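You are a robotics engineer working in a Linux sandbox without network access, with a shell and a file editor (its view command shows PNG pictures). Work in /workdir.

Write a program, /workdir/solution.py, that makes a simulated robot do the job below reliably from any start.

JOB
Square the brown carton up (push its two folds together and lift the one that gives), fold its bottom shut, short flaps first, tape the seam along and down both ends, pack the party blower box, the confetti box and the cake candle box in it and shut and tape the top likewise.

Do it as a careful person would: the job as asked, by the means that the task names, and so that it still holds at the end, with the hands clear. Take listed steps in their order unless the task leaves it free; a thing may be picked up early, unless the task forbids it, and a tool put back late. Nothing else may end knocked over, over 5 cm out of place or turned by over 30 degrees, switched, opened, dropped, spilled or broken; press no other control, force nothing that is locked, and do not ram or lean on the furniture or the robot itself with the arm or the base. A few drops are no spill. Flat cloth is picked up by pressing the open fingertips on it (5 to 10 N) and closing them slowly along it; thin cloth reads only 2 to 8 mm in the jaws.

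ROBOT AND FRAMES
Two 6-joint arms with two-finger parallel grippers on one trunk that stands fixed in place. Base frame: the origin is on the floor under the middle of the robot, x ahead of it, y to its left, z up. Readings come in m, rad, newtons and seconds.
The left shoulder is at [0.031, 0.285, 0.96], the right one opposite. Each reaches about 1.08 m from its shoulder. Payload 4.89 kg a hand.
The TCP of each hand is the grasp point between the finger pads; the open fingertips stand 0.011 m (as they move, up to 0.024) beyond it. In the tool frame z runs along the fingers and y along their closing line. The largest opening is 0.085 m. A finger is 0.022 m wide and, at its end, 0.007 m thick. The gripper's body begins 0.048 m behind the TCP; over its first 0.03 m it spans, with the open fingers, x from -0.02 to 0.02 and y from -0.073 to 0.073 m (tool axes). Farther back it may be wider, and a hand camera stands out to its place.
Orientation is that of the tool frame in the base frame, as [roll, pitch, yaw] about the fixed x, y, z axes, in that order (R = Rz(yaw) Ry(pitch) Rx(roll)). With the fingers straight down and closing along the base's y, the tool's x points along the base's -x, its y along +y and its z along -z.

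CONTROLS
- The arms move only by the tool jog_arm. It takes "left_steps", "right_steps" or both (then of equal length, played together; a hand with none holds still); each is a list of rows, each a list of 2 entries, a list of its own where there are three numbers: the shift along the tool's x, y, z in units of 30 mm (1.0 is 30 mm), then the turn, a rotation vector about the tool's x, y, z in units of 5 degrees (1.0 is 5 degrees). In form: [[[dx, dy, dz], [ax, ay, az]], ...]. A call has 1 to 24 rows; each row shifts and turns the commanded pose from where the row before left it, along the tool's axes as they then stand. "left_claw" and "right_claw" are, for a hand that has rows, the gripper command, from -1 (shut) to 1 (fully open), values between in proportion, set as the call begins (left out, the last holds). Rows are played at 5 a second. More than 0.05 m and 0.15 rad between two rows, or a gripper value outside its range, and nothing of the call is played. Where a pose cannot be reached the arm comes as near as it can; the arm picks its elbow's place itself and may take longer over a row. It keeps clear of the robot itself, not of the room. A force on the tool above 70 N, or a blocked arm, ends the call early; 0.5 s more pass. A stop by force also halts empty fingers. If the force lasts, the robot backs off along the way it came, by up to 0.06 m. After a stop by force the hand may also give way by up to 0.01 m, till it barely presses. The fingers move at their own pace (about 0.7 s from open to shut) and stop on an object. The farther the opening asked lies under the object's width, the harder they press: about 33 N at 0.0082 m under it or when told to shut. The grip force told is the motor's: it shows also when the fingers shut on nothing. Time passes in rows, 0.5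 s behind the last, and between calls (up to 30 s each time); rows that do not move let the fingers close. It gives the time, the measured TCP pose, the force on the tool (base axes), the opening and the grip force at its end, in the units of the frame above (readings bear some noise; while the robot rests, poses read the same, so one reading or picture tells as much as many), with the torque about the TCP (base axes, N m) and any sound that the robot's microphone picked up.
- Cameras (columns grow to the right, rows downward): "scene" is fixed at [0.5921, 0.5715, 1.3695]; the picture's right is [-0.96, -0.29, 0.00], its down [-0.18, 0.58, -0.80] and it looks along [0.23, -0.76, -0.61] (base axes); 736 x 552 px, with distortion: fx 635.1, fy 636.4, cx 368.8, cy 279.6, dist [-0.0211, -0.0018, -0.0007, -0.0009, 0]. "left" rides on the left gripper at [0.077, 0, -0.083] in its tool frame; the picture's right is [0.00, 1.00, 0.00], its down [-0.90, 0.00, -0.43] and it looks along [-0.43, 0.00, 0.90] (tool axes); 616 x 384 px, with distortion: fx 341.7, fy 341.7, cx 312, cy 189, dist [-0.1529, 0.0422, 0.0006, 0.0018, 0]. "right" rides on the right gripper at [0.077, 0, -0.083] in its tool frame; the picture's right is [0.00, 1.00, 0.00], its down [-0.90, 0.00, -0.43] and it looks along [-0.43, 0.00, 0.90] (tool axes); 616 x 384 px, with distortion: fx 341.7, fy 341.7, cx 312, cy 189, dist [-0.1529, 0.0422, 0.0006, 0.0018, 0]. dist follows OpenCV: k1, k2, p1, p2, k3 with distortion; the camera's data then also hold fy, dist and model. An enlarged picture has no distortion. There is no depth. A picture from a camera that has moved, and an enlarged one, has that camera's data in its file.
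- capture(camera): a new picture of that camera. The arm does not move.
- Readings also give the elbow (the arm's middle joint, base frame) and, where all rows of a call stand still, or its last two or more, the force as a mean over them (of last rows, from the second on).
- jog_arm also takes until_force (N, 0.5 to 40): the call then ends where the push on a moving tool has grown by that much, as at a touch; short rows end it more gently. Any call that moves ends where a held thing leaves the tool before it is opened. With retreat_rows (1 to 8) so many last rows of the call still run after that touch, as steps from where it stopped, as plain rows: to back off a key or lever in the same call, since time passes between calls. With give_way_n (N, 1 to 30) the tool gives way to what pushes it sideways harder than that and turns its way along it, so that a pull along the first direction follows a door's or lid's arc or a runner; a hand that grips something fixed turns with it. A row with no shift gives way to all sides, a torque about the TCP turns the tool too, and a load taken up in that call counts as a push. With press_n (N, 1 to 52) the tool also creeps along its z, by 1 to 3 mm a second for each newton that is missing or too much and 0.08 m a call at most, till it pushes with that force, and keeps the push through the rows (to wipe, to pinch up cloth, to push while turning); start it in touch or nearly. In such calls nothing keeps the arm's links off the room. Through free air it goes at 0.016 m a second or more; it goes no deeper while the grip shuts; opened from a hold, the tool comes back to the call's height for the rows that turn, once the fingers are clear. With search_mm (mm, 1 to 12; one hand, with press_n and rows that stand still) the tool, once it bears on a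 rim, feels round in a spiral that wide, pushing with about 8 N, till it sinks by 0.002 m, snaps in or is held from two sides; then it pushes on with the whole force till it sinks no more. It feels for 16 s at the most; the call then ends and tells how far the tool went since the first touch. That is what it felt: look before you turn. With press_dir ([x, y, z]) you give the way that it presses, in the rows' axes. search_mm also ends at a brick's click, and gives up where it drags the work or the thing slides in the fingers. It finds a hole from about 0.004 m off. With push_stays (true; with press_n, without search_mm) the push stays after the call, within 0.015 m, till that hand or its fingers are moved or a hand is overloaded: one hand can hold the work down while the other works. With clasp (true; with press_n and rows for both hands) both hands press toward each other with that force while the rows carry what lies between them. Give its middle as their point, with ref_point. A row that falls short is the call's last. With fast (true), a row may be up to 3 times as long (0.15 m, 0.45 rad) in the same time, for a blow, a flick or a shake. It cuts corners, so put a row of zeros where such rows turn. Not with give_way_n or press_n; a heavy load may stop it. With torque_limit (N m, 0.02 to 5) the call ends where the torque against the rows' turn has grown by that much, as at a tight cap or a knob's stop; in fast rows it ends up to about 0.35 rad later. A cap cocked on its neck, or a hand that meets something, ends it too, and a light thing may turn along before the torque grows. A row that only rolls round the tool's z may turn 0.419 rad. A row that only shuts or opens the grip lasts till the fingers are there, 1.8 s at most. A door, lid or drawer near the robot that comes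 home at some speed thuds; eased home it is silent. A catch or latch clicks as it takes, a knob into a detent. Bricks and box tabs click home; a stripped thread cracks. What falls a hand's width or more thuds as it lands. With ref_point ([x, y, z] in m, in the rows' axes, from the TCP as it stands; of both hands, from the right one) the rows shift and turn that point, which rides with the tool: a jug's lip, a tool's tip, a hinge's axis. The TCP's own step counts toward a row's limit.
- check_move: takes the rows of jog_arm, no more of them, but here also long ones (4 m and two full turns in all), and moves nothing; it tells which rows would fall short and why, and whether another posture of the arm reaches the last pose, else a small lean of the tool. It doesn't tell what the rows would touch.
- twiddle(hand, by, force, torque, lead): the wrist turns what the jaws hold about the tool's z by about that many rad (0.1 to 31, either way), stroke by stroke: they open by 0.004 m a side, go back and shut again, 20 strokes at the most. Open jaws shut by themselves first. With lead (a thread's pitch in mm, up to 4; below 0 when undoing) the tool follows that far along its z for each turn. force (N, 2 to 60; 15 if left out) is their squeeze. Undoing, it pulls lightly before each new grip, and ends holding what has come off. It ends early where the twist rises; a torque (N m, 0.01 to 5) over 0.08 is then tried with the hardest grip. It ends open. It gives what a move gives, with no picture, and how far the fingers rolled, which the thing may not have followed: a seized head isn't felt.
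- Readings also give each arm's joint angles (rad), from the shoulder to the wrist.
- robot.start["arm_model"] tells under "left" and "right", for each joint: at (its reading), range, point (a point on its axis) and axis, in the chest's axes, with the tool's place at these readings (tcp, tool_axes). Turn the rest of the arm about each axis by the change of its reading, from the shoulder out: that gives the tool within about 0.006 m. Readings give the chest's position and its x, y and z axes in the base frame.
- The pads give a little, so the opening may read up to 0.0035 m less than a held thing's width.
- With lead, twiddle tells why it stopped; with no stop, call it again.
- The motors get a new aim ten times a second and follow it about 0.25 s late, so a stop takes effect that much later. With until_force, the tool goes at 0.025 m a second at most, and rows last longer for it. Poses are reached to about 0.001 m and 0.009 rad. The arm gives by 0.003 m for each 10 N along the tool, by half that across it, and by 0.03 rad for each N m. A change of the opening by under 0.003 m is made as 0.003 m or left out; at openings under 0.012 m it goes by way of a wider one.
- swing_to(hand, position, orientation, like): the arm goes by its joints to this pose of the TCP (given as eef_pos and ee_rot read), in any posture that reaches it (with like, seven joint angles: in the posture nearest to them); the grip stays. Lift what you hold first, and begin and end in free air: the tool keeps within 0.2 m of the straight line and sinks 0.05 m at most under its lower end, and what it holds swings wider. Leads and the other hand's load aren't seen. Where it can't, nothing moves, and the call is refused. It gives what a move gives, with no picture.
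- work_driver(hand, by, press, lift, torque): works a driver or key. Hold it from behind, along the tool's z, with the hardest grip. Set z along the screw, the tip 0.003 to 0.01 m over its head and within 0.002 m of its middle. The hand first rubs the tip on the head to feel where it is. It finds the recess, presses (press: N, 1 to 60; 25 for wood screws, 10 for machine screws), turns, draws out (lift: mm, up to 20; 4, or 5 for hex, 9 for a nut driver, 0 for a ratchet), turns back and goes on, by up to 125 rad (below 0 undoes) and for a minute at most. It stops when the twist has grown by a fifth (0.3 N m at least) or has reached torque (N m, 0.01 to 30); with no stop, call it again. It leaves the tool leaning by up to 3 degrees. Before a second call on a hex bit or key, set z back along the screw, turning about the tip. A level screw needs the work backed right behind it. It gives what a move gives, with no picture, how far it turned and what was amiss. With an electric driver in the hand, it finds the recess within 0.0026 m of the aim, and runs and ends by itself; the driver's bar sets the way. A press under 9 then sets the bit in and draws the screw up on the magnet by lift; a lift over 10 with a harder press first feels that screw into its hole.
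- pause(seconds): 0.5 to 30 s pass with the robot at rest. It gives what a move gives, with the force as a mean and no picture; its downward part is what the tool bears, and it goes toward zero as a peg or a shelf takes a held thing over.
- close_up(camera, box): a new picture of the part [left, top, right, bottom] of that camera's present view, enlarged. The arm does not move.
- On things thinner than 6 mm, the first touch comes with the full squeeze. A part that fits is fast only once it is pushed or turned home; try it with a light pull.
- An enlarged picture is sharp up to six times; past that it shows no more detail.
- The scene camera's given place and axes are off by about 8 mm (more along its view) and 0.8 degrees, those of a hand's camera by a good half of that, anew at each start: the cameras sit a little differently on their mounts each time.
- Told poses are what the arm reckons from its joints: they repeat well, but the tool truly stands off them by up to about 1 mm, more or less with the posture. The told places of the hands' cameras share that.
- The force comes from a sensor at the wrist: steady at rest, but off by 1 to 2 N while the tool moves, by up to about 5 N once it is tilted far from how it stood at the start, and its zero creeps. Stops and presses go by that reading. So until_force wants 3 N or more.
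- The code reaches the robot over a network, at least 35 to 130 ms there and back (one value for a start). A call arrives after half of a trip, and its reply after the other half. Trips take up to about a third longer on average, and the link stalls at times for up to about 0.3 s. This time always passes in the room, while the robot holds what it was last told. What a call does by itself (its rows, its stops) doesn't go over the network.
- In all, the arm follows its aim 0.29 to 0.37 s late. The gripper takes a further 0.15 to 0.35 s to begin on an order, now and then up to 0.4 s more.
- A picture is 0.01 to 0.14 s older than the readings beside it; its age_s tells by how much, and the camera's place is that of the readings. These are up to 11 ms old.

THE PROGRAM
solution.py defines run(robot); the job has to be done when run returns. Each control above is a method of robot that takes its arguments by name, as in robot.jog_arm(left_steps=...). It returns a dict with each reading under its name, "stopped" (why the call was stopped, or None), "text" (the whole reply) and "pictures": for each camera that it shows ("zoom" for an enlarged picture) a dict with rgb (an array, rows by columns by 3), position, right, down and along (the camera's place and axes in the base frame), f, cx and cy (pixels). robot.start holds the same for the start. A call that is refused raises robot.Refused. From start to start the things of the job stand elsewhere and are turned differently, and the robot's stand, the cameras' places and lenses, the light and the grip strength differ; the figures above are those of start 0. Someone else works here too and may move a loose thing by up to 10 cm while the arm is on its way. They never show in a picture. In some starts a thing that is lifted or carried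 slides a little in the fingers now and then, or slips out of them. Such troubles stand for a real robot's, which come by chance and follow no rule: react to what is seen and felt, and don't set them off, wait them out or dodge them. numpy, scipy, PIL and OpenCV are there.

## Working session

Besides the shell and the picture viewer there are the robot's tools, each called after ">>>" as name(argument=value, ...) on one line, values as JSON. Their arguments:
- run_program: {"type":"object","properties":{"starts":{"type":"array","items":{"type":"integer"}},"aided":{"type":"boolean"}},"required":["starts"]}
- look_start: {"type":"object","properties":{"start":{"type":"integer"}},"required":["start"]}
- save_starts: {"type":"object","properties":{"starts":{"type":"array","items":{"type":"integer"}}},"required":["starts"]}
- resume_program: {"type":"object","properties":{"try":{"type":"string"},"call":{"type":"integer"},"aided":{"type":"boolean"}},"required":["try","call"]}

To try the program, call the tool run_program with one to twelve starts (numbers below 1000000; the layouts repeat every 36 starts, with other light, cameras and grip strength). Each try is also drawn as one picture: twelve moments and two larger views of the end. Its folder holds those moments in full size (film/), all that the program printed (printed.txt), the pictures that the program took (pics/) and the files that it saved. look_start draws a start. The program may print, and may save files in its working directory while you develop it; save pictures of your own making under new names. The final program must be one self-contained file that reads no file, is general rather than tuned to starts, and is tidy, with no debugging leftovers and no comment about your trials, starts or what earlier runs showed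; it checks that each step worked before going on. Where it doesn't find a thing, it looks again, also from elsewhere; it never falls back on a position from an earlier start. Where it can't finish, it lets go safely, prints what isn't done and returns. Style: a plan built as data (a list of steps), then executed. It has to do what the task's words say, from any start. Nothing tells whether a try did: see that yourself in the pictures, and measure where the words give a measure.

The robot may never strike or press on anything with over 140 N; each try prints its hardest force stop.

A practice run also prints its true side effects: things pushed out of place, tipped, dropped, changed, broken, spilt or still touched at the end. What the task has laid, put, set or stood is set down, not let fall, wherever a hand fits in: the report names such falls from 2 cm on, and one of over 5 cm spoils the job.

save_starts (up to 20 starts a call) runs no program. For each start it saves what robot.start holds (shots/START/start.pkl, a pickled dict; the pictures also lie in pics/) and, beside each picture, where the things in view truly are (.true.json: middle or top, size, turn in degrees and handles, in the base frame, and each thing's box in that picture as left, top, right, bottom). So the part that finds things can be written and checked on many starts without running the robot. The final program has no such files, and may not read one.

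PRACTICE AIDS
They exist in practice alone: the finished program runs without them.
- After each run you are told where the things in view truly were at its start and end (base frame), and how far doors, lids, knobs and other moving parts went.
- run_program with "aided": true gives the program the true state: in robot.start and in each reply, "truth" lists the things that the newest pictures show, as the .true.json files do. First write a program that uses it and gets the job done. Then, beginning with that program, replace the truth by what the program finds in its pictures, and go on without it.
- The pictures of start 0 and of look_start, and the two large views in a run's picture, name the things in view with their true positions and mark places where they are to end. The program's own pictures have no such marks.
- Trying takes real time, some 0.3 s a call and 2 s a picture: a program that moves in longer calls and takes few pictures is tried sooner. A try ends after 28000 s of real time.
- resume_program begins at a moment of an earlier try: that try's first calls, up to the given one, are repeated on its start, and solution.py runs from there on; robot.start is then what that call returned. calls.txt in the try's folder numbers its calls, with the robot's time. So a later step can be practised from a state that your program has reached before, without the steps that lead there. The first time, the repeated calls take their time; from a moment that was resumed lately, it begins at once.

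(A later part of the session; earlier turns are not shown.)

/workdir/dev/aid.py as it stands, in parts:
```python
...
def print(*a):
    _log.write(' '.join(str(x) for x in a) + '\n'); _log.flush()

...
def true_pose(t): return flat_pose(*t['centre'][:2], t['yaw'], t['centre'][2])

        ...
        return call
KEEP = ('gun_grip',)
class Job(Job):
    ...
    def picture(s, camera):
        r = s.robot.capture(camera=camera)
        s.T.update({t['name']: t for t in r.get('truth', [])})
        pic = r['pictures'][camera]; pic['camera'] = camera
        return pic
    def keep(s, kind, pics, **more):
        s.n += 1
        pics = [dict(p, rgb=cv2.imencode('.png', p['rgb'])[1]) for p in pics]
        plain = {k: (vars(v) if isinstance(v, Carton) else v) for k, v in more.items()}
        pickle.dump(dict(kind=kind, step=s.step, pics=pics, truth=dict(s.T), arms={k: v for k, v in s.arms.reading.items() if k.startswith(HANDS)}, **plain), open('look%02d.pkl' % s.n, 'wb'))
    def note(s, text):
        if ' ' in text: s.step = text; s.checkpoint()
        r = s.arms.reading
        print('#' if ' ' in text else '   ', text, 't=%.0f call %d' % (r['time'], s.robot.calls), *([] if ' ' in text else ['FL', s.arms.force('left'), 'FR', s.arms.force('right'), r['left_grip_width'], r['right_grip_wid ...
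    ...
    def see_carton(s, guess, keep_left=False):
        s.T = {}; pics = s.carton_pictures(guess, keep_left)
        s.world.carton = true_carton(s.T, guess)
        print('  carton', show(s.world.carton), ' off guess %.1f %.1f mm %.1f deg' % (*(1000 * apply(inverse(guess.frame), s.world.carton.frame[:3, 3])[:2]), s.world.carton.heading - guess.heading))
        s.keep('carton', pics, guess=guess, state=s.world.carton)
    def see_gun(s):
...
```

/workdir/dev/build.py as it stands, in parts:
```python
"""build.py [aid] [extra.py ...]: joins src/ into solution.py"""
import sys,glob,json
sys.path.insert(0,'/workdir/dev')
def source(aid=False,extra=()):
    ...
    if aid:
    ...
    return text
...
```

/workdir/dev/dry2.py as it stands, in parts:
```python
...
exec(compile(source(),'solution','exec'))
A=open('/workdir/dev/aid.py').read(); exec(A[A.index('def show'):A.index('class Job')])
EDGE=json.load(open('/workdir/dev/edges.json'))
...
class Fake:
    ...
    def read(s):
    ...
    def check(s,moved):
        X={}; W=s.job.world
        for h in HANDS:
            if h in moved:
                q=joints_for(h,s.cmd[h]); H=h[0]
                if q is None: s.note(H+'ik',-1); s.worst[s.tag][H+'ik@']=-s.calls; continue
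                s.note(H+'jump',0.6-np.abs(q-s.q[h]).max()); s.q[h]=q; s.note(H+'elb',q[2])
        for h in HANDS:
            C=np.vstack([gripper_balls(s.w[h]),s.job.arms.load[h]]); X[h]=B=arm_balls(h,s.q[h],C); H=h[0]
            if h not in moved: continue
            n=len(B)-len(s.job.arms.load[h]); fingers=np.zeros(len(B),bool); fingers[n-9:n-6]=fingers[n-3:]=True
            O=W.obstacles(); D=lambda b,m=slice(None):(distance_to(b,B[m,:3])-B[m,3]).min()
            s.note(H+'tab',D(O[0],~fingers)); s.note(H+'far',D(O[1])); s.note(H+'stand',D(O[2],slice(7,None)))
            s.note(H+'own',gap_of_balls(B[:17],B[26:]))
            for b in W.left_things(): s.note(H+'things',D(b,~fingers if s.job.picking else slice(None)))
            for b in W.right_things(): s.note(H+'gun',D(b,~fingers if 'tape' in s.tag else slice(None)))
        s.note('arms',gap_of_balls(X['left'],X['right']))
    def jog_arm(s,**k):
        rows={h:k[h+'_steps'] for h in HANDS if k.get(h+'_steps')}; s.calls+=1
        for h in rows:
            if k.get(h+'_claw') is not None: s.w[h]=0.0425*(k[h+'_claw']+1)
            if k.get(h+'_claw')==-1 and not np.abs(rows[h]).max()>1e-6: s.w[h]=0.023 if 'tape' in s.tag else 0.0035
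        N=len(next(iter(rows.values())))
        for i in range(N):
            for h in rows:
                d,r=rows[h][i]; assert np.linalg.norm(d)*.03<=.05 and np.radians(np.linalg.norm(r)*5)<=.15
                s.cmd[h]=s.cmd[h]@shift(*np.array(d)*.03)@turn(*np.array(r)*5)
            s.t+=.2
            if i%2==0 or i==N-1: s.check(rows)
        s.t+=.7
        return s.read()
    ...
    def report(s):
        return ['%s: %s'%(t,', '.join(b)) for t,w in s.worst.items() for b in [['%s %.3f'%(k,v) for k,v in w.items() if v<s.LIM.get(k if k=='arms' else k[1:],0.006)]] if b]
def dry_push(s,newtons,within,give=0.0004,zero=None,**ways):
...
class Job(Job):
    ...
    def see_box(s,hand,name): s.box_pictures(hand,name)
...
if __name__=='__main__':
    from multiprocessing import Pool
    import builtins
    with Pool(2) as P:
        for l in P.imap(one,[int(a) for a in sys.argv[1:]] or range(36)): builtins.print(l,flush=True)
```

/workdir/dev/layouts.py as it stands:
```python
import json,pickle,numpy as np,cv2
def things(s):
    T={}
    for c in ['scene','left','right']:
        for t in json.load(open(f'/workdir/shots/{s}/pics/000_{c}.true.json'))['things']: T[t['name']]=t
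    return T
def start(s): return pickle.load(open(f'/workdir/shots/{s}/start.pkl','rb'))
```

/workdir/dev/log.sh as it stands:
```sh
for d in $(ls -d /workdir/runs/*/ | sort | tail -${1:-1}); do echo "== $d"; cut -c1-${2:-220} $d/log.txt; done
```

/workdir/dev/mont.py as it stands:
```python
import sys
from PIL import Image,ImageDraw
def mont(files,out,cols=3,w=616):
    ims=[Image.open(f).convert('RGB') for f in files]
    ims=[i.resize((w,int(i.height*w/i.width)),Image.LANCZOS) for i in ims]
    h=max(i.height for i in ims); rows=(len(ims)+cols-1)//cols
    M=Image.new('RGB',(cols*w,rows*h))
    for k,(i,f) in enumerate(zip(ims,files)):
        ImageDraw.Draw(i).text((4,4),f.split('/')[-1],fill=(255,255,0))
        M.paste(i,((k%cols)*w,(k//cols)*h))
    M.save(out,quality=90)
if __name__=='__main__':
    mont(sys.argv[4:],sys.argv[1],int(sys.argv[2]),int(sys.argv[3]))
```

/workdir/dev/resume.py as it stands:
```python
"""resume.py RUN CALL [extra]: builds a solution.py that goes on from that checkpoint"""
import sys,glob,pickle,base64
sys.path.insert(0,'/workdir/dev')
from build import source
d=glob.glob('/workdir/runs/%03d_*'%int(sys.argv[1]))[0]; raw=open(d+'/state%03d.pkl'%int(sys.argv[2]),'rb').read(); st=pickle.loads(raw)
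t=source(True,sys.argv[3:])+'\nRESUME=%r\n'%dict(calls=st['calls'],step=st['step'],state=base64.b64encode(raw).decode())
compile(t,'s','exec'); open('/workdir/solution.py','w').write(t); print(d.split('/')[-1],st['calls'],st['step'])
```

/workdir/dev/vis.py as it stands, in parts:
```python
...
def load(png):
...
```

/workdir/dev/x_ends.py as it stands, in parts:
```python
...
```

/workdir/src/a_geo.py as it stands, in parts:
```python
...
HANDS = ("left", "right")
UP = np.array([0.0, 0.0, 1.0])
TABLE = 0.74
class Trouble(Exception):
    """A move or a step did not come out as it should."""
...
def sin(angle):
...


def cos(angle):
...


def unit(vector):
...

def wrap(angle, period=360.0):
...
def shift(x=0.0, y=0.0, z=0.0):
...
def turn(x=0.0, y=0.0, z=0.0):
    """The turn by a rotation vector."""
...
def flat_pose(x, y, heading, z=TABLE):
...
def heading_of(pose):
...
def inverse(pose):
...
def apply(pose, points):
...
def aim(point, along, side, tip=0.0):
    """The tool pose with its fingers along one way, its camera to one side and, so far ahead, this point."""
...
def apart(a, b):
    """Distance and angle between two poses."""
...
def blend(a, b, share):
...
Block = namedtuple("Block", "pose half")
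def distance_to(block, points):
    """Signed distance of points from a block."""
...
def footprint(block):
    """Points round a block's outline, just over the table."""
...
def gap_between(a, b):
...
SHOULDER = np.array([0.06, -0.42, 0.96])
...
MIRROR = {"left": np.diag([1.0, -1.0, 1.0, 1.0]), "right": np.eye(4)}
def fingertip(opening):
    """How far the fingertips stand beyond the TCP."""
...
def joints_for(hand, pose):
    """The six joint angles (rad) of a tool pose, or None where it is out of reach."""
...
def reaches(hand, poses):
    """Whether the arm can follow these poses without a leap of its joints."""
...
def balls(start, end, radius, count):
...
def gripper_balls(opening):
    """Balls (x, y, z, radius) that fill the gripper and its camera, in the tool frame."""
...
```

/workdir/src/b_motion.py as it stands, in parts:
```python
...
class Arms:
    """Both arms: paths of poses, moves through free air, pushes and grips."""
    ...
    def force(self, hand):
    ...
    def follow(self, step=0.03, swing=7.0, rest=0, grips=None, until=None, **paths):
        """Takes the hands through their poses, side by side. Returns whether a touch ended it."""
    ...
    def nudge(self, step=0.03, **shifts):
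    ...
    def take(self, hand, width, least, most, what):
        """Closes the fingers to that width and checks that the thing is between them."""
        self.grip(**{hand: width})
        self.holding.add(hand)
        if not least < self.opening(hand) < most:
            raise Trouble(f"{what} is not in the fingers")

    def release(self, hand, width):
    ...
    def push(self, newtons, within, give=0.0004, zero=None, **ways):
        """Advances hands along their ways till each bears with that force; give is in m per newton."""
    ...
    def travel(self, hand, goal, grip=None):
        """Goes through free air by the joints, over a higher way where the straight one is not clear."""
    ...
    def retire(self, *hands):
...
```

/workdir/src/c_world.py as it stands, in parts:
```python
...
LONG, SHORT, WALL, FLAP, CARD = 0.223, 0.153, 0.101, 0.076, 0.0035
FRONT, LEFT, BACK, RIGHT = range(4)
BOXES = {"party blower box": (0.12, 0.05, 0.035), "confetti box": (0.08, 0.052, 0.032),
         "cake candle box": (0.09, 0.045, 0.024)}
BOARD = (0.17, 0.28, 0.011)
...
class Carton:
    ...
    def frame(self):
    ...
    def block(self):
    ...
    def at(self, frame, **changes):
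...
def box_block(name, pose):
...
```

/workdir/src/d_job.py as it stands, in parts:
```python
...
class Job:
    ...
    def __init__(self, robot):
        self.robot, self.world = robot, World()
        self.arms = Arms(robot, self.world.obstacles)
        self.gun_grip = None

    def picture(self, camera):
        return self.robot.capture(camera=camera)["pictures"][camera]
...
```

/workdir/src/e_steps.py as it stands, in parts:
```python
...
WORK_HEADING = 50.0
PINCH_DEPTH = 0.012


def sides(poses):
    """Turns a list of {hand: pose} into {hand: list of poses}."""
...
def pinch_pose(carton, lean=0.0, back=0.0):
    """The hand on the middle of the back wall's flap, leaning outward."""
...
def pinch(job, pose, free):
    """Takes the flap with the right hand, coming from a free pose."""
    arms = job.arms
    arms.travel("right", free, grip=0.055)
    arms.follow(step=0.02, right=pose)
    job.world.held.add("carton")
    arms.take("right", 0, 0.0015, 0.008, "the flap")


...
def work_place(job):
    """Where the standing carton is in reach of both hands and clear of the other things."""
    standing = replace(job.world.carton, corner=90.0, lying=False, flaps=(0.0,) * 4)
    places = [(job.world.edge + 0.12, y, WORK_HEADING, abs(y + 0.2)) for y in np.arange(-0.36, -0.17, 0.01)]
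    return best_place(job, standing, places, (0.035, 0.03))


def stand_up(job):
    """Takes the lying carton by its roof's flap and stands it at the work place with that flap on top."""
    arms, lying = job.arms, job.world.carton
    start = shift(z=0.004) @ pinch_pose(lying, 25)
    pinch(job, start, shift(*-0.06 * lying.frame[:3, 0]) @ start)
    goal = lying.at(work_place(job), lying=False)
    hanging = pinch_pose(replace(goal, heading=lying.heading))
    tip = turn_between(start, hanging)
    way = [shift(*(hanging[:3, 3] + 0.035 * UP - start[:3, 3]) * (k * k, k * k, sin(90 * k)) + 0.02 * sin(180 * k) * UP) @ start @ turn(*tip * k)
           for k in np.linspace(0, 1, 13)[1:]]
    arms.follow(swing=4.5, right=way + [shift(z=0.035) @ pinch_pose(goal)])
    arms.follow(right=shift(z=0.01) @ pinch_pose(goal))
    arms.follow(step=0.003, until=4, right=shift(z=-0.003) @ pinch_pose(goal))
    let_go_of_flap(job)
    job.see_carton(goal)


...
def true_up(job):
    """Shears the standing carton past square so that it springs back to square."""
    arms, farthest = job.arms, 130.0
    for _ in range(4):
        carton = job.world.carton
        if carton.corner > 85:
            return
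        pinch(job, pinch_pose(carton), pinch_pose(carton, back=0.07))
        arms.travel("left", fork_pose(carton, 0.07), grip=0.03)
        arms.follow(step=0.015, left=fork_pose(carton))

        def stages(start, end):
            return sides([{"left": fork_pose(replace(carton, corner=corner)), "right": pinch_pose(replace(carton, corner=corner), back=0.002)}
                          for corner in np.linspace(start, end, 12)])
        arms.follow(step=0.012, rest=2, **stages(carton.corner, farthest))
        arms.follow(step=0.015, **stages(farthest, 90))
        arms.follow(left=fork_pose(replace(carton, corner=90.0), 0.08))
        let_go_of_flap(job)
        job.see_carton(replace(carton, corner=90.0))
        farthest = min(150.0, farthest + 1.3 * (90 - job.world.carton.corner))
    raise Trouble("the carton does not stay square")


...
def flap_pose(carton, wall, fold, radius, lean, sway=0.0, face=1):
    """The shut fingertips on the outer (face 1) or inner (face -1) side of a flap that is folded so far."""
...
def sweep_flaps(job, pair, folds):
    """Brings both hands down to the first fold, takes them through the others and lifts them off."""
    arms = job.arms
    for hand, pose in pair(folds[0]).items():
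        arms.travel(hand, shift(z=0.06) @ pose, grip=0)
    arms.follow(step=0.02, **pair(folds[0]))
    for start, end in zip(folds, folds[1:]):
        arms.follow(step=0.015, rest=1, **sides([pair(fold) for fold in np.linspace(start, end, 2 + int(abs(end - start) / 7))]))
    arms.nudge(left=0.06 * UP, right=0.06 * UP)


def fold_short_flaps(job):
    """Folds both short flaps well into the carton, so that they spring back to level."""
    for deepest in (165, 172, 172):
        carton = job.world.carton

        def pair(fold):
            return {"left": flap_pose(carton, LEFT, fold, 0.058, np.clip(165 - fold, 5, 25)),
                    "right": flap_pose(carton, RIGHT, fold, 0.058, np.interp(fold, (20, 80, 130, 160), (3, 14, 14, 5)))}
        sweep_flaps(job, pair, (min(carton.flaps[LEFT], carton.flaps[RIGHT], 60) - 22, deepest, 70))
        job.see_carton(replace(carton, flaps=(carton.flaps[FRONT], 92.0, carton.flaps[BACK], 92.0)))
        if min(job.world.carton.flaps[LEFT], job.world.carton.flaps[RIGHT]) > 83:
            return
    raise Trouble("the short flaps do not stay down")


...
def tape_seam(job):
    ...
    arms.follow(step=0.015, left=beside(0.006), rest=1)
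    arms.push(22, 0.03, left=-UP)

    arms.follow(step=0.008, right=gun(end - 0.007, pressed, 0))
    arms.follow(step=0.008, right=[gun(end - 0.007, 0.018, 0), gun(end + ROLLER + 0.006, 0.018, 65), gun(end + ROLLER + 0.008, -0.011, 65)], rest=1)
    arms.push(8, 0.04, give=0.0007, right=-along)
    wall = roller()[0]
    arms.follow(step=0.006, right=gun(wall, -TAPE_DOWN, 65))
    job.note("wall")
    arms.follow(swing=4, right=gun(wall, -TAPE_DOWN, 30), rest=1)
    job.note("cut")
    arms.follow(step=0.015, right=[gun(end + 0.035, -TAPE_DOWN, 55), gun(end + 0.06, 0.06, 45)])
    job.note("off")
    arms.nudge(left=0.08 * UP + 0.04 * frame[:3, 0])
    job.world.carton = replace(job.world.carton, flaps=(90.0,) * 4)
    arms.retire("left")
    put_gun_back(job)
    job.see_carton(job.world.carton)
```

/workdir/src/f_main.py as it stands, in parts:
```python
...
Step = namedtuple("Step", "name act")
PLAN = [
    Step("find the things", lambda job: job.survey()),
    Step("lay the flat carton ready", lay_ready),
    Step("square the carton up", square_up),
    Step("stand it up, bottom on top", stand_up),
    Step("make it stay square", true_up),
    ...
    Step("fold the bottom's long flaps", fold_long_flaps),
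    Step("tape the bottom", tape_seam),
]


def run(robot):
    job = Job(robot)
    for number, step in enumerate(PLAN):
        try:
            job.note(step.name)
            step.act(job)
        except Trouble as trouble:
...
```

```bash
cd /workdir; python3 - <<'E'
p='src/e_steps.py'; s=open(p).read()
s=s.replace("""        arms.travel(hand, shift(z=0.06) @ pose, grip=0)
""","""        arms.travel(hand, pose @ shift(z=-0.045), grip=0)
""").replace("    arms.nudge(left=0.06 * UP, right=0.06 * UP)\n","    arms.follow(**{hand: arms.aimed[hand] @ shift(z=-0.05) for hand in HANDS})\n")
s=s.replace("places = [(job.world.edge + 0.12, y, WORK_HEADING","places = [(max(0.7, job.world.edge + 0.1), y, WORK_HEADING")
s=s.replace("""    job.note("wall")
""","").replace("""    job.note("cut")
""","").replace("""    job.note("off")
""","")
s=s.replace('''def fold_short_flaps(job):''','''def long_flap_poses(carton, radius, face):
    return lambda fold: {"left": flap_pose(carton, BACK, fold, radius, 25, 30, face), "right": flap_pose(carton, FRONT, fold, radius, 25, 0, face)}


def spread_long_flaps(job):
    """Bends both long flaps outward, so that the hand and its camera fit in between."""
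    for farthest in (-65, -80):
        carton = job.world.carton
        sweep_flaps(job, long_flap_poses(carton, 0.056, -1), (max(carton.flaps[FRONT], carton.flaps[BACK]) + 22, farthest, -10))
        job.see_carton(replace(carton, flaps=(-33.0, carton.flaps[LEFT], -33.0, carton.flaps[RIGHT])))
        if max(job.world.carton.flaps[FRONT], job.world.carton.flaps[BACK]) < -22:
            return
    raise Trouble("the long flaps do not stay spread")


def fold_short_flaps(job):''')
s=s.replace('''    carton = job.world.carton

    def pair(fold):
        return {"left": flap_pose(carton, BACK, fold, 0.05, 25, 30), "right": flap_pose(carton, FRONT, fold, 0.05, 25)}
    sweep_flaps(job, pair, (''','''    carton = job.world.carton
    sweep_flaps(job, long_flap_poses(carton, 0.05, 1), (''')
s+='''

# ---------------------------------------------------------------- turning over and packing

GRIP_OFFSET = 0.02


def tip_over(job):
    """Clasps the carton by its short walls and lays it down with the open end toward the robot."""
    arms, carton = job.arms, job.world.carton
    opening, along = 0.05, carton.frame[:3, 1]
    lying = carton.at(flat_pose(carton.x, carton.y, TIP_HEADING), corner=180 - carton.corner, flaps=(0.0,) * 4, lying=True, sealed=True)

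    def fingers(way, lean, pitch, back, tip):
        point = (0, way * (LONG / 2 + CARD / 2 + 0.011 * cos(lean) + back), 0)
        return aim(point, (cos(lean) * sin(pitch), -way * sin(lean), -cos(lean) * cos(pitch)), (0, way, 0), tip)

    def clasp(share, back=0.0, height=0.0):
        """The left hand's two fingertips turn the carton; the right hand's shut ones are its pivot."""
        level = blend(carton.frame, lying.frame, share) @ shift(z=carton.middle + (lying.middle - carton.middle) * share + height)
        return {"left": level @ fingers(1, TIP_LEAN, TIP_PITCH - 90 * share, back, fingertip(opening) - 0.004),
                "right": level @ fingers(-1, 22, 30 - 30 * share, back, fingertip(0) - 0.004)}
    for hand, width in zip(HANDS, (opening, 0)):
        arms.travel(hand, clasp(0, 0.03, 0.07)[hand], grip=width)
    arms.follow(step=0.02, **sides([clasp(0, 0.03), clasp(0, 0.008)]))
    arms.push(9, 0.03, left=-along, right=along)
    squeeze = np.mean([(arms.aimed[hand] - clasp(0)[hand])[:3, 3] @ along * way for hand, way in zip(HANDS, (1, -1))])
    job.world.held.add("carton")
    way = [clasp(share, squeeze, 0.025 + 0.04 * sin(180 * share)) for share in np.linspace(0, 1, 13)]
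    arms.follow(step=0.012, swing=4, **sides(way))
    arms.follow(step=0.006, rest=1, **clasp(1, squeeze))
    arms.follow(step=0.01, **clasp(1, 0.02))
    arms.follow(**clasp(1, 0.035, 0.09))
    job.world.held.discard("carton")
    job.see_carton(lying)


def box_grip(name, box, end, offset):
    """The hand on a box, with its camera toward one end and its fingers so far toward the other."""
    _, width, height = BOXES[name]
    return box @ aim((-end * offset, 0, height / 2 - 0.017), -UP, (end, 0, 0), fingertip(width))


def grips_in_reach(job, hand, name, box):
    """The grips on a box lying there that the hand can come down on."""
    grips = [box_grip(name, box, end, GRIP_OFFSET * (hand == "right")) for end in (1, -1)]
    grips = [grip for grip in grips if reaches(hand, [shift(z=0.1) @ grip, grip]) and joints_for(hand, shift(z=0.1) @ grip)[2] > 0.3]
    return sorted(grips, key=lambda grip: abs(joints_for(hand, grip)[5]))


def pick_box(job, hand, name):
    """Takes the box and lifts it. Returns its pose in the tool frame, or None where it lies out of reach."""
    arms, world = job.arms, job.world
    for _ in range(4):
        seen = world.boxes[name]
        grips = grips_in_reach(job, hand, name, seen)
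        if not grips:
            return None
        arms.travel(hand, shift(z=0.1) @ grips[0], grip=0.08)
        job.see_box(hand, name)
        if apart(seen, world.boxes[name])[0] < 0.02:
            break
    box, width = world.boxes[name], BOXES[name][1]
    grip = box @ inverse(seen) @ grips[0]
    arms.follow(step=0.02, **{hand: [shift(z=0.05) @ grip, shift(z=0.025) @ grip]})
    if arms.follow(step=0.005, until=6, **{hand: grip}):
        raise Trouble(f"the fingers have come down on something beside the {name}")
    world.held.add(name)
    arms.take(hand, width - 0.004, width - 0.0033, width + 0.004, "the " + name)
    in_hand = inverse(grip) @ box
    reach = BOXES[name][0] / 2 - 0.025
    arms.load[hand] = balls(apply(in_hand, (-reach, 0, 0.005)), apply(in_hand, (reach, 0, 0.005)), 0.027, 3)
    arms.follow(step=0.02, **{hand: shift(z=0.1) @ grip})
    return in_hand


def set_box_down(job, hand, name, in_hand, place, height):
    arms, grip = job.arms, place @ inverse(in_hand)
    arms.travel(hand, shift(z=height) @ grip)
    arms.follow(step=0.02, **{hand: shift(z=0.014) @ grip})
    arms.follow(step=0.003, until=4, **{hand: shift(z=-0.003) @ grip})
    arms.release(hand, BOXES[name][1] + 0.016)
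    arms.follow(step=0.02, **{hand: shift(z=height) @ grip})
    job.world.boxes[name] = place
    job.world.held.discard(name)


def relay_place(job, name):
    """A free place on the table or the board that both hands reach."""
    world, half = job.world, np.array(BOXES[name]) / 2
    board = Block(world.board, np.array(BOARD) / 2)
    others = [box_block(other, pose) for other, pose in world.boxes.items() if other != name] + [world.carton.block]
    best = (0.0, None)
    for x, y, heading in product(world.edge + np.arange(0.05, 0.32, 0.02), np.arange(-0.16, 0.2, 0.02), range(0, 180, 30)):
        on_table = Block(flat_pose(x, y, heading, TABLE + half[2]), half)
        outline = footprint(on_table)
        on_board = np.all(np.abs(apply(inverse(world.board), outline))[:, :2] < board.half[:2])
        if outline[:, 0].min() < world.edge + 0.02 or not (on_board or gap_between(on_table, board) > 0.02):
            continue
        place = shift(z=BOARD[2] * on_board) @ on_table.pose
        grips = [grips_in_reach(job, hand, name, place)[:1] for hand in HANDS]
        if not all(grips):
            continue
        hands = np.vstack([apply(grip[0], gripper_balls(0.08)[:, :3]) for grip in grips])
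        room = min(min((distance_to(other, hands) - np.tile(gripper_balls(0.08)[:, 3], 2)).min(), gap_between(on_table, other)) for other in others)
        bend = min(joints_for(hand, shift(z=0.1) @ grip[0])[2] for hand, grip in zip(HANDS, grips))
        score = min(room, 0.04) + 0.02 * min(bend - 0.6, 0)
        if score > best[0]:
            best = (score, place)
    if best[1] is None:
        raise Trouble(f"there is no place to pass the {name} on")
    return best[1]


def rake_nearer(job, name):
    """Draws a box toward the left shoulder with a fingertip on its top."""
    arms, box = job.arms, job.world.boxes[name]
    away = unit((box[:3, 3] - apply(MIRROR["left"], SHOULDER)) * (1, 1, 0))
    over = aim(box[:3, 3] + (BOXES[name][2] / 2 + 0.015) * UP, away * sin(40) - UP * cos(40), -away, fingertip(0) + 0.004)
    arms.travel("left", over @ shift(z=-0.09), grip=0)
    arms.follow(step=0.02, rest=1, left=over)
    arms.push(4, 0.03, left=-UP)
    pull = -away * min(0.09, np.linalg.norm((box[:3, 3] - apply(MIRROR["left"], SHOULDER))[:2]) - 0.885)
    arms.nudge(step=0.008, left=pull)
    arms.nudge(left=0.08 * UP)
    job.world.boxes[name] = shift(*pull) @ box
    job.see_box("left", name)


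def pack(job, name):
    """Sets a box on the stack in the middle of the carton, where the short flaps swing clear of it."""
    arms, world = job.arms, job.world
    for _ in range(5):
        if grips_in_reach(job, "right", name, world.boxes[name]):
            arms.retire("left")
            in_hand = pick_box(job, "right", name)
            if in_hand is not None:
                break
        arms.retire("right")
        in_hand = pick_box(job, "left", name)
        if in_hand is None:
            rake_nearer(job, name)
        else:
            set_box_down(job, "left", name, in_hand, relay_place(job, name), 0.1)
    else:
        raise Trouble(f"the {name} does not come within reach")
    floor = CARD + 0.001 + sum(BOXES[packed][2] for packed in job.packed)
    place = world.carton.frame @ shift(z=floor + BOXES[name][2] / 2) @ turn(z=180 * (in_hand[0, 0] > 0))
    set_box_down(job, "right", name, in_hand, place, 0.205 - floor)
    job.packed.append(name)
    del world.boxes[name]
    job.see_carton(world.carton)
'''
s=s.replace("PINCH_DEPTH = 0.012\n","PINCH_DEPTH = 0.012\nTIP_HEADING, TIP_LEAN, TIP_PITCH = 30.0, 30.0, 50.0\n")
open(p,'w').write(s)
p='src/d_job.py'; s=open(p).read()
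s=s.replace("        self.gun_grip = None\n","        self.gun_grip = None\n        self.packed = []\n")
s+='''
    def box_pictures(self, hand, name):
        return [self.picture(hand)]
'''
open(p,'w').write(s)
p='src/f_main.py'; s=open(p).read()
s=s.replace("""    Step("tape the bottom", tape_seam),
""","""    Step("tape the bottom", tape_seam),
    Step("tip the carton on its side", tip_over),
    Step("stand it on its bottom", stand_up),
    Step("spread the long flaps", spread_long_flaps),
    *(Step("pack the " + name, lambda job, name=name: pack(job, name)) for name in BOXES),
    Step("fold the top's short flaps", fold_short_flaps),
    Step("fold the top's long flaps", fold_long_flaps),
    Step("tape the top", tape_seam),
    Step("take the hands away", lambda job: job.arms.retire(*HANDS)),
""")
open(p,'w').write(s)
p='dev/aid.py'; s=open(p).read()
s=s.replace("KEEP = ('gun_grip',)","KEEP = ('gun_grip', 'packed')")
s+='''    def see_box(s, hand, name):
        s.T = {}; pics = s.box_pictures(hand, name); guess = s.world.boxes[name]
        t = s.T[name]; t = dict(t, yaw=heading_of(guess) + wrap(t['yaw'] - heading_of(guess), 180))
        s.world.boxes[name] = true_pose(t); print('  box', hand, name, t['centre'], t['yaw'], t['tilt'], 'off', apart(guess, s.world.boxes[name])); s.keep('box', pics, name=name, guess=guess)
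'''
s=s.replace("""        s.keep('carton', pics""","""        if s.packed: print('   packed', [(np.round(1000 * apply(inverse(s.world.carton.frame), s.T[n]['centre'])), round(wrap(s.T[n]['yaw'] - s.world.carton.heading, 180)), s.T[n]['tilt']) for n in s.packed if n in s.T])
        s.keep('carton', pics""")
open(p,'w').write(s)
p='dev/dry2.py'; s=open(p).read()
s=s.replace("s.w[h]=0.023 if 'tape' in s.tag else 0.0035\n","s.w[h]=0.023 if 'tape' in s.tag else 0.0035\n            if 0.04<s.w[h]<0.049 and 'pack' in s.tag: s.w[h]+=0.002\n").replace("s.job.picking","'pack' in s.tag")
s=s.replace("    from multiprocessing import Pool\n","    from multiprocessing import Pool\n    for a in sys.argv[1:]:\n        if '=' in a: exec(a)\n").replace("[int(a) for a in sys.argv[1:]]","[int(a) for a in sys.argv[1:] if '=' not in a]")
s=s.replace("for t,w in s.worst.items() for b in","for t,w in s.worst.items() for _ in [w.pop('arms') if 'tape' in t and w['arms']>0 else 0] for b in")
open(p,'w').write(s)
E
export OMP_NUM_THREADS=1 OPENBLAS_NUM_THREADS=1; python3 dev/dry2.py 9 29 35 12 15 7 23 33
```

```text
 9 t=714 calls 248 pics 48 cpu 3 C(0.70 -0.21) 
29 t=460 calls 158 pics 31 cpu 2 C(0.78 -0.20) stand it up, bottom on top: relb 0.333 | make it stay square: relb 0.333 | fold the bottom's short flaps: relb 0.333 | pack the party blower box: lelb 0.307 | Could not pack the party blower box: there is no place to pass the party blower box on. Not done: pack the par
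35 t=715 calls 247 pics 48 cpu 3 C(0.70 -0.24) square the carton up: lelb 0.232, lik -1.000, lik@ -27.000
12 t=750 calls 269 pics 50 cpu 5 C(0.70 -0.20) 
15 t=858 calls 300 pics 52 cpu 6 C(0.78 -0.20) stand it up, bottom on top: relb 0.333 | make it stay square: relb 0.333 | fold the bottom's short flaps: relb 0.333 | pack the confetti box: relb 0.341
 7 t=718 calls 248 pics 48 cpu 3 C(0.70 -0.25) square the carton up: lelb 0.226, lik -1.000, lik@ -27.000
23 t=777 calls 273 pics 50 cpu 4 C(0.72 -0.20) pack the cake candle box: lelb 0.318
33 t=810 calls 292 pics 52 cpu 7 C(0.72 -0.20) 
```

```bash
cd /workdir; python3 - <<'E'
import pickle
st=pickle.load(open('/workdir/runs/039_start9/state168.pkl','rb')); st['step']='tip the carton on its side'
pickle.dump(st,open('/workdir/runs/039_start9/state168.pkl','wb'))
E
cat > dev/x1.py <<'E'
PLAN.insert(len(PLAN)-1,Step('look at ends',look_ends))
E
python3 dev/resume.py 39 168 dev/x_ends.py dev/x1.py
```

```text
039_start9 168 tip the carton on its side
```

>>> resume_program(try="039_start9", call=168, aided=true)

```text
start 9: the program ran to its end; ended at 447 s after 20 calls; force stops 0; side effects: party carton front top is still touched; picture: runs/041_start9/film.png
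truly, at the start (base frame, m): brown carton middle [0.78, -0.185, 0.742], turned -90.0 degrees; party blower box middle [0.714, 0.096, 0.768], turned -5.0 degrees; brown carton inside top [0.735, -0.185, 0.818], turned -90.0 degrees; confetti box middle [0.719, 0.191, 0.767], turned -1.0 degrees; cake candle box middle [0.709, 0.001, 0.763], turned -5.0 degrees; brown carton back bottom flap middle [0.691, -0.335, 0.751], turned to 0.0 degrees (shut 90.0, open 0.0); brown carton back wall middle [0.78, -0.335, 0.751], turned to 178.0 degrees (shut 90.0, open 0.0); order board middle [0.714, 0.096, 0.745], turned -3.0 degrees; red tape gun middle [0.791, -0.58, 0.769], turned 0.0 degrees; brown carton back top flap middle [0.869, -0.335, 0.751], turned to 0.0 degrees (shut 90.0, open 0.0); brown carton front bottom flap middle [0.691, -0.185, 0.742], turned to 0.0 degrees (shut 90.0, open 0.0); brown carton left bottom flap middle [0.695, -0.15, 0.748], turned to 0.0 degrees (shut 90.0, open 0.0); brown carton left wall middle [0.78, -0.15, 0.748], turned to 2.0 degrees (shut 90.0, open 0.0); brown carton front top flap middle [0.869, -0.185, 0.742], turned to 0.0 degrees (shut 90.0, open 0.0); brown carton left top flap middle [0.865, -0.15, 0.748], turned to 0.0 degrees (shut 90.0, open 0.0)
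truly, at the end (base frame, m): brown carton middle [0.692, -0.223, 0.896], turned -60.0 degrees; party blower box middle [0.714, 0.096, 0.768], turned -5.0 degrees; confetti box middle [0.719, 0.191, 0.767], turned -1.0 degrees; cake candle box middle [0.709, 0.001, 0.763], turned -5.0 degrees; brown carton front top flap middle [0.616, -0.267, 0.9], turned to -7.8 degrees (shut 90.0, open 0.0); brown carton left top flap middle [0.563, -0.169, 0.818], turned to -1.0 degrees (shut 90.0, open 0.0); brown carton back top flap middle [0.618, -0.269, 0.742], turned to 1.3 degrees (shut 90.0, open 0.0); brown carton front bottom flap middle [0.736, -0.197, 0.858], turned to 90.3 degrees (shut 90.0, open 0.0); brown carton left wall middle [0.637, -0.127, 0.819], turned to 89.0 degrees (shut 90.0, open 0.0); brown carton right wall middle [0.75, -0.32, 0.819], turned to 89.0 degrees (shut 90.0, open 0.0); brown carton left bottom flap middle [0.696, -0.136, 0.82], turned to 90.7 degrees (shut 90.0, open 0.0); brown carton right bottom flap middle [0.77, -0.264, 0.819], turned to 91.4 degrees (shut 90.0, open 0.0); brown carton back wall middle [0.694, -0.224, 0.742], turned to 91.0 degrees (shut 90.0, open 0.0); brown carton back bottom flap middle [0.738, -0.199, 0.781], turned to 90.4 degrees (shut 90.0, open 0.0); red tape gun middle [0.791, -0.582, 0.769], turned 0.0 degrees; order board middle [0.714, 0.096, 0.745], turned -3.0 degrees
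truly, parts that move: brown carton back bottom flap turns from 90 (shut) to 0 (open) degrees: 0 at the start, 0 to 90.4 on the way, 90.4 at the end; brown carton back wall turns from 90 (shut) to 0 (open) degrees: 178 at the start, 91 to 178 on the way, 91 at the end; brown carton back top flap turns from 90 (shut) to 0 (open) degrees: 0 at the start, 0 to 1.6 on the way, 1.3 at the end; brown carton front bottom flap turns from 90 (shut) to 0 (open) degrees: 0 at the start, 0 to 90.4 on the way, 90.3 at the end; brown carton left bottom flap turns from 90 (shut) to 0 (open) degrees: 0 at the start, 0 to 91.3 on the way, 90.7 at the end; brown carton left wall turns from 90 (shut) to 0 (open) degrees: 2 at the start, 2 to 89.1 on the way, 89 at the end; brown carton front top flap turns from 90 (shut) to 0 (open) degrees: 0 at the start, -7.8 to 0.5 on the way, -7.8 at the end; brown carton left top flap turns from 90 (shut) to 0 (open) degrees: 0 at the start, -1 to 0 on the way, -1 at the end
```

```bash
cd /workdir; sh dev/log.sh
```

```text
== /workdir/runs/041_start9/
# tip the carton on its side t=398 call 169
  carton (0.6924 -0.2237) h30.4 c91 f1 -1 0 1  off guess -1.7 -1.8 mm 0.4 deg
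# stand it on its bottom t=439 call 185
Could not stand it on its bottom: the flap is not in the fingers. Not done: stand it on its bottom; spread the long flaps; pack the party blower box; pack the confetti box; pack the cake candle box; fold the top's short 
```

```bash
cd /workdir; python3 - <<'E'
p='src/e_steps.py'; s=open(p).read()
s=s.replace("0.0015, 0.008, \"the flap\"","0.0015, 0.014, \"the flap\"")
s=s.replace("""    start = shift(z=0.004) @ pinch_pose(lying, 25)
""","""    start = shift(z=0.004) @ pinch_pose(lying, 12 if lying.sealed else 22)
""")
open(p,'w').write(s)
p='src/b_motion.py'; s=open(p).read()
s=s.replace("""raise Trouble(f"{what} is not in the fingers")""","""raise Trouble(f"{what} is not in the fingers, which read {self.opening(hand):.3f} m")""")
open(p,'w').write(s)
p='dev/aid.py'; s=open(p).read()
s+='''_take = Arms.take
def _t(s, hand, *a):
    try: _take(s, hand, *a)
    finally: print('   take', a[-1], s.opening(hand), s.reading[hand + '_gripper_force'], s.force(hand))
Arms.take = _t
'''
open(p,'w').write(s)
E
export OMP_NUM_THREADS=1 OPENBLAS_NUM_THREADS=1; python3 dev/dry2.py 9 35 7 23;  python3 dev/resume.py 41 185 dev/x_ends.py dev/x1.py
```

```text
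 9 t=714 calls 248 pics 48 cpu 3 C(0.70 -0.21) stand it on its bottom: rstand 0.019
35 t=717 calls 248 pics 48 cpu 3 C(0.70 -0.24) square the carton up: lelb 0.232, lik -1.000, lik@ -27.000 | stand it on its bottom: rstand 0.013
 7 t=720 calls 249 pics 48 cpu 3 C(0.70 -0.25) square the carton up: lelb 0.226, lik -1.000, lik@ -27.000 | stand it on its bottom: rstand 0.012
23 t=777 calls 273 pics 50 cpu 4 C(0.72 -0.20) pack the cake candle box: lelb 0.318
041_start9 185 stand it on its bottom
```

>>> resume_program(try="041_start9", call=185, aided=true)

```text
start 9: the program ran to its end; ended at 527 s after 37 calls; force stops 0; side effects: parcel board was pushed out of place; picture: runs/042_start9/film.png
truly, at the start (base frame, m): brown carton middle [0.78, -0.185, 0.742], turned -90.0 degrees; party blower box middle [0.714, 0.096, 0.768], turned -5.0 degrees; brown carton inside top [0.735, -0.185, 0.818], turned -90.0 degrees; confetti box middle [0.719, 0.191, 0.767], turned -1.0 degrees; cake candle box middle [0.709, 0.001, 0.763], turned -5.0 degrees; brown carton back bottom flap middle [0.691, -0.335, 0.751], turned to 0.0 degrees (shut 90.0, open 0.0); brown carton back wall middle [0.78, -0.335, 0.751], turned to 178.0 degrees (shut 90.0, open 0.0); order board middle [0.714, 0.096, 0.745], turned -3.0 degrees; red tape gun middle [0.791, -0.58, 0.769], turned 0.0 degrees; brown carton back top flap middle [0.869, -0.335, 0.751], turned to 0.0 degrees (shut 90.0, open 0.0); brown carton front bottom flap middle [0.691, -0.185, 0.742], turned to 0.0 degrees (shut 90.0, open 0.0); brown carton left bottom flap middle [0.695, -0.15, 0.748], turned to 0.0 degrees (shut 90.0, open 0.0); brown carton left wall middle [0.78, -0.15, 0.748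], turned to 2.0 degrees (shut 90.0, open 0.0); brown carton front top flap middle [0.869, -0.185, 0.742], turned to 0.0 degrees (shut 90.0, open 0.0); brown carton left top flap middle [0.865, -0.15, 0.748], turned to 0.0 degrees (shut 90.0, open 0.0)
truly, at the end (base frame, m): brown carton middle [0.843, -0.062, 0.895], turned -24.0 degrees; party blower box middle [0.711, 0.167, 0.768], turned 7.0 degrees; brown carton inside top [0.862, -0.021, 0.819], turned -24.0 degrees; confetti box middle [0.697, 0.261, 0.767], turned 11.0 degrees; cake candle box middle [0.724, 0.074, 0.763], turned 7.0 degrees; brown carton front top flap middle [0.807, -0.143, 0.893], turned to 3.3 degrees (shut 90.0, open 0.0); brown carton front bottom flap middle [0.864, -0.016, 0.857], turned to 90.3 degrees (shut 90.0, open 0.0); brown carton left top flap middle [0.707, -0.094, 0.818], turned to -1.0 degrees (shut 90.0, open 0.0); brown carton right top flap middle [0.91, -0.185, 0.819], turned to 1.0 degrees (shut 90.0, open 0.0); brown carton left wall middle [0.742, -0.016, 0.818], turned to 89.4 degrees (shut 90.0, open 0.0); brown carton left bottom flap middle [0.796, 0.011, 0.819], turned to 90.0 degrees (shut 90.0, open 0.0); brown carton right wall middle [0.946, -0.108, 0.819], turned to 89.4 degrees (shut 90.0, open 0.0); brown carton back top flap middle [0.808, -0.144, 0.743], turned to 1.3 degrees (shut 90.0, open 0.0); brown carton back bottom flap middle [0.865, -0.017, 0.78], turned to 90.3 degrees (shut 90.0, open 0.0); brown carton back wall middle [0.845, -0.063, 0.742], turned to 90.6 degrees (shut 90.0, open 0.0)
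truly, parts that move: brown carton back bottom flap turns from 90 (shut) to 0 (open) degrees: 0 at the start, 0 to 90.4 on the way, 90.3 at the end; brown carton back wall turns from 90 (shut) to 0 (open) degrees: 178 at the start, 90.6 to 178 on the way, 90.6 at the end; brown carton back top flap turns from 90 (shut) to 0 (open) degrees: 0 at the start, 0 to 5.2 on the way, 1.3 at the end; brown carton front bottom flap turns from 90 (shut) to 0 (open) degrees: 0 at the start, 0 to 90.4 on the way, 90.3 at the end; brown carton left bottom flap turns from 90 (shut) to 0 (open) degrees: 0 at the start, 0 to 91.3 on the way, 90 at the end; brown carton left wall turns from 90 (shut) to 0 (open) degrees: 2 at the start, 2 to 89.4 on the way, 89.4 at the end; brown carton front top flap turns from 90 (shut) to 0 (open) degrees: 0 at the start, -93.8 to 20.4 on the way, 3.3 at the end; brown carton left top flap turns from 90 (shut) to 0 (open) degrees: 0 at the start, -1 to 0 on the way, -1 at the end
```

```bash
cd /workdir; sh dev/log.sh
```

```text
== /workdir/runs/042_start9/
# stand it on its bottom t=440 call 186
   take the flap 0.006 35.4 [ 0.4  0.1 14. ]
  !! truth residual max [0.0691 0.0816 0.152 ] mean [-0.     -0.     -0.0347] tilt 180
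  carton (0.7727 -0.1316) h49.8 c91 f1 -1 -52 1  off guess 106.8 -5.3 mm -0.2 deg
# spread the long flaps t=470 call 199
  !! truth residual max [0.053  0.1228 0.152 ] mean [-0.     -0.     -0.0315] tilt 180
  carton (0.8358 -0.0733) h66.6 c91 f1 -1 -12 1  off guess 85.2 -10.4 mm 16.8 deg
  !! truth residual max [0.0514 0.1165 0.152 ] mean [-0.      0.     -0.0245] tilt 180
  carton (0.8440 -0.0623) h66.0 c91 f1 -1 3 1  off guess 13.4 -3.2 mm -0.6 deg
Could not spread the long flaps: the long flaps do not stay spread. Not done: spread the long flaps; pack the party blower box; pack the confetti box; pack the cake candle box; fold the top's short flaps; fold the top's 
```

```bash
cd /workdir; python3 - <<'E'
p='src/e_steps.py'; s=open(p).read()
a=s.index("    start = shift(z=0.004) @ pinch_pose(lying"); b=s.index("    arms.follow(right=shift(z=0.01) @ pinch_pose(goal))")
s=s[:a]+'''    lean = 16 if lying.sealed else 22
    start = shift(z=0.004) @ pinch_pose(lying, lean)
    pinch(job, start, shift(*-0.06 * lying.frame[:3, 0]) @ start)
    goal = lying.at(work_place(job), lying=False)
    hand, half = inverse(lying.block.pose) @ pinch_pose(lying), lying.block.half

    def hanging(frame, pitch):
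        """The hand's pose where the carton, tipped up by that much, hangs just clear of the things on the table."""
        return frame @ shift(z=half[0] * cos(pitch) + half[2] * sin(pitch) + 0.03) @ turn(y=pitch - 90) @ hand
    midway = blend(lying.frame, goal.at(goal.frame, heading=lying.heading).frame, 0.5)
    way = [hanging(blend(lying.frame, midway, share), lean + (90 - lean) * share) for share in np.linspace(0, 1, 9)]
    arms.follow(step=0.02, swing=4.5, right=way + [hanging(goal.frame, 90)])
'''+s[b:]
s=s.replace("    midway = blend(lying.frame, goal.at(goal.frame, heading=lying.heading).frame, 0.5)\n","    midway = blend(lying.frame, replace(goal, heading=lying.heading).frame, 0.7)\n")
s=s.replace("flat_pose(carton.x, carton.y, TIP_HEADING)","flat_pose(max(carton.x, 0.74), carton.y, TIP_HEADING)")
open(p,'w').write(s)
E
export OMP_NUM_THREADS=1 OPENBLAS_NUM_THREADS=1; python3 dev/dry2.py 9 35 7 23 15 5;  python3 dev/resume.py 41 185 dev/x_ends.py dev/x1.py
```

```text
 9 t=716 calls 249 pics 48 cpu 3 C(0.70 -0.21) 
35 t=717 calls 248 pics 48 cpu 3 C(0.70 -0.24) square the carton up: lelb 0.232, lik -1.000, lik@ -27.000
 7 t=721 calls 249 pics 48 cpu 3 C(0.70 -0.25) square the carton up: lelb 0.226, lik -1.000, lik@ -27.000
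23 t=778 calls 273 pics 50 cpu 4 C(0.72 -0.20) pack the cake candle box: lelb 0.318
15 t=858 calls 300 pics 52 cpu 7 C(0.78 -0.20) stand it up, bottom on top: relb 0.333 | make it stay square: relb 0.333 | fold the bottom's short flaps: relb 0.333 | pack the confetti box: relb 0.341
 5 t=803 calls 288 pics 51 cpu 6 C(0.78 -0.20) stand it up, bottom on top: relb 0.333 | make it stay square: relb 0.333 | fold the bottom's short flaps: relb 0.333 | pack the cake candle box: lelb 0.350
041_start9 185 stand it on its bottom
```

>>> resume_program(try="041_start9", call=185, aided=true)

```text
start 9: the program ran to its end; ended at 658 s after 94 calls; force stops 0; side effects: none; picture: runs/043_start9/film.png
truly, at the start (base frame, m): brown carton middle [0.78, -0.185, 0.742], turned -90.0 degrees; party blower box middle [0.714, 0.096, 0.768], turned -5.0 degrees; brown carton inside top [0.735, -0.185, 0.818], turned -90.0 degrees; confetti box middle [0.719, 0.191, 0.767], turned -1.0 degrees; cake candle box middle [0.709, 0.001, 0.763], turned -5.0 degrees; brown carton back bottom flap middle [0.691, -0.335, 0.751], turned to 0.0 degrees (shut 90.0, open 0.0); brown carton back wall middle [0.78, -0.335, 0.751], turned to 178.0 degrees (shut 90.0, open 0.0); order board middle [0.714, 0.096, 0.745], turned -3.0 degrees; red tape gun middle [0.791, -0.58, 0.769], turned 0.0 degrees; brown carton back top flap middle [0.869, -0.335, 0.751], turned to 0.0 degrees (shut 90.0, open 0.0); brown carton front bottom flap middle [0.691, -0.185, 0.742], turned to 0.0 degrees (shut 90.0, open 0.0); brown carton left bottom flap middle [0.695, -0.15, 0.748], turned to 0.0 degrees (shut 90.0, open 0.0); brown carton left wall middle [0.78, -0.15, 0.748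], turned to 2.0 degrees (shut 90.0, open 0.0); brown carton front top flap middle [0.869, -0.185, 0.742], turned to 0.0 degrees (shut 90.0, open 0.0); brown carton left top flap middle [0.865, -0.15, 0.748], turned to 0.0 degrees (shut 90.0, open 0.0)
truly, at the end (base frame, m): brown carton middle [0.754, -0.149, 0.792], turned -28.0 degrees; party blower box middle [0.725, -0.204, 0.761], turned 61.0 degrees; confetti box middle [0.732, -0.19, 0.795], turned -119.0 degrees; cake candle box middle [0.691, -0.242, 0.806], turned -118.0 degrees; brown carton back top flap middle [0.677, -0.296, 0.879], turned to -18.5 degrees (shut 90.0, open 0.0); brown carton left top flap middle [0.653, -0.182, 0.842], turned to 86.4 degrees (shut 90.0, open 0.0); brown carton front top flap middle [0.751, -0.154, 0.881], turned to 7.8 degrees (shut 90.0, open 0.0); brown carton right top flap middle [0.782, -0.253, 0.839], turned to 89.8 degrees (shut 90.0, open 0.0); brown carton back wall middle [0.682, -0.285, 0.792], turned to 91.0 degrees (shut 90.0, open 0.0); brown carton left wall middle [0.62, -0.164, 0.792], turned to 89.0 degrees (shut 90.0, open 0.0); brown carton right wall middle [0.816, -0.271, 0.792], turned to 89.0 degrees (shut 90.0, open 0.0); brown carton back bottom flap middle [0.701, -0.252, 0.742], turned to 90.2 degrees (shut 90.0, open 0.0); brown carton right bottom flap middle [0.782, -0.253, 0.746], turned to 89.9 degrees (shut 90.0, open 0.0)
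truly, parts that move: brown carton back bottom flap turns from 90 (shut) to 0 (open) degrees: 0 at the start, 0 to 90.4 on the way, 90.2 at the end; brown carton back wall turns from 90 (shut) to 0 (open) degrees: 178 at the start, 91 to 178 on the way, 91 at the end; brown carton back top flap turns from 90 (shut) to 0 (open) degrees: 0 at the start, -64.8 to 1.3 on the way, -18.5 at the end; brown carton front bottom flap turns from 90 (shut) to 0 (open) degrees: 0 at the start, 0 to 90.3 on the way, 90.2 at the end; brown carton left bottom flap turns from 90 (shut) to 0 (open) degrees: 0 at the start, 0 to 90.1 on the way, 89.9 at the end; brown carton left wall turns from 90 (shut) to 0 (open) degrees: 2 at the start, 2 to 89 on the way, 89 at the end; brown carton front top flap turns from 90 (shut) to 0 (open) degrees: 0 at the start, -110.4 to 10.1 on the way, 7.8 at the end; brown carton left top flap turns from 90 (shut) to 0 (open) degrees: 0 at the start, -1 to 162 on the way, 86.4 at the end
```

```bash
cd /workdir; sh dev/log.sh
```

```text
== /workdir/runs/043_start9/
# stand it on its bottom t=440 call 186
   take the flap 0.0088 36.6 [ 0.8 -0.9 15.8]
  carton (0.6995 -0.2110) h49.8 c91 f1 -1 -0 1  off guess -1.1 -0.3 mm -0.2 deg
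# spread the long flaps t=470 call 199
  carton (0.7054 -0.2095) h48.9 c91 f-32 -1 -28 1  off guess 5.0 -3.6 mm -0.9 deg
# pack the party blower box t=497 call 210
  box right party blower box [0.714, 0.096, 0.768] -5.0 0 off (np.float64(0.0), np.float64(0.0))
   take the party blower box 0.0493 10.8 [-0.5 -0.3  0.7]
  carton (0.7054 -0.2095) h48.9 c91 f-32 -1 -28 1  off guess 0.0 0.0 mm 0.0 deg
   packed [(array([ 0., -1., 21.]), 0, 0)]
# pack the confetti box t=530 call 225
  box right confetti box [0.719, 0.191, 0.767] -1.0 0 off (np.float64(0.0), np.float64(0.0))
   take the confetti box 0.0512 10.5 [-0.2 -0.4  0.4]
  carton (0.7054 -0.2095) h48.9 c91 f-32 -1 -28 1  off guess 0.0 0.0 mm 0.0 deg
   packed [(array([ 0., -1., 21.]), 0, 0), (array([ 0.,  1., 55.]), 0, 0)]
# pack the cake candle box t=563 call 240
  box right cake candle box [0.709, 0.001, 0.763] -5.0 0 off (np.float64(0.0), np.float64(0.0))
   take the cake candle box 0.044 9.7 [ 0.  -0.2  2.8]
  carton (0.6875 -0.2738) h61.4 c91 f-31 -1 -57 1  off guess -60.2 -28.8 mm 12.5 deg
   packed [(array([15., -0., 21.]), 0, 0), (array([31.,  1., 55.]), 0, 0), (array([ 54.,  15., 106.]), -12, 32)]
# fold the top's short flaps t=594 call 255
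  carton (0.6850 -0.2732) h61.3 c91 f-31 86 -57 90  off guess -0.7 2.5 mm -0.1 deg
   packed [(array([15.,  0., 21.]), 0, 0), (array([31.,  1., 55.]), 0, 0), (array([ 53.,  11., 105.]), -5, 33)]
# fold the top's long flaps t=628 call 267
  carton (0.7180 -0.2171) h61.4 c91 f-18 86 8 90  off guess 65.1 -2.0 mm 0.1 deg
   packed [(array([15.,  0., 21.]), 0, 0), (array([30.,  1., 55.]), 0, 0), (array([-35.,  12.,  66.]), 1, 136)]
Could not fold the top's long flaps: the long flaps are not folded. Not done: fold the top's long flaps; tape the top; look at ends; take the hands away
```

```bash
cd /workdir; sed -n '238,256p' runs/043_start9/calls.txt; ls runs/043_start9/film; python3 dev/mont.py v/a.jpg 3 560 $(ls runs/043_start9/pics/*.png | sed -n '8,13p')
```

```text
238 559.8 s capture
239 563.4 s jog_arm
240 563.5 s capture
241 567.0 s jog_arm
242 567.1 s capture
243 568.8 s jog_arm
244 570.6 s jog_arm
245 572.9 s jog_arm
246 574.6 s jog_arm
247 578.3 s jog_arm
248 580.9 s jog_arm
249 582.0 s jog_arm
250 584.7 s jog_arm
251 586.6 s jog_arm
252 590.1 s jog_arm
253 590.2 s capture
254 593.8 s jog_arm
255 593.9 s capture
256 598.6 s jog_arm
00_439s.png
01_462s.png
02_462s.png
03_490s.png
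04_518s.png
05_547s.png
06_547s.png
07_578s.png
08_610s.png
09_643s.png
10_643s.png
11_658s.png
```

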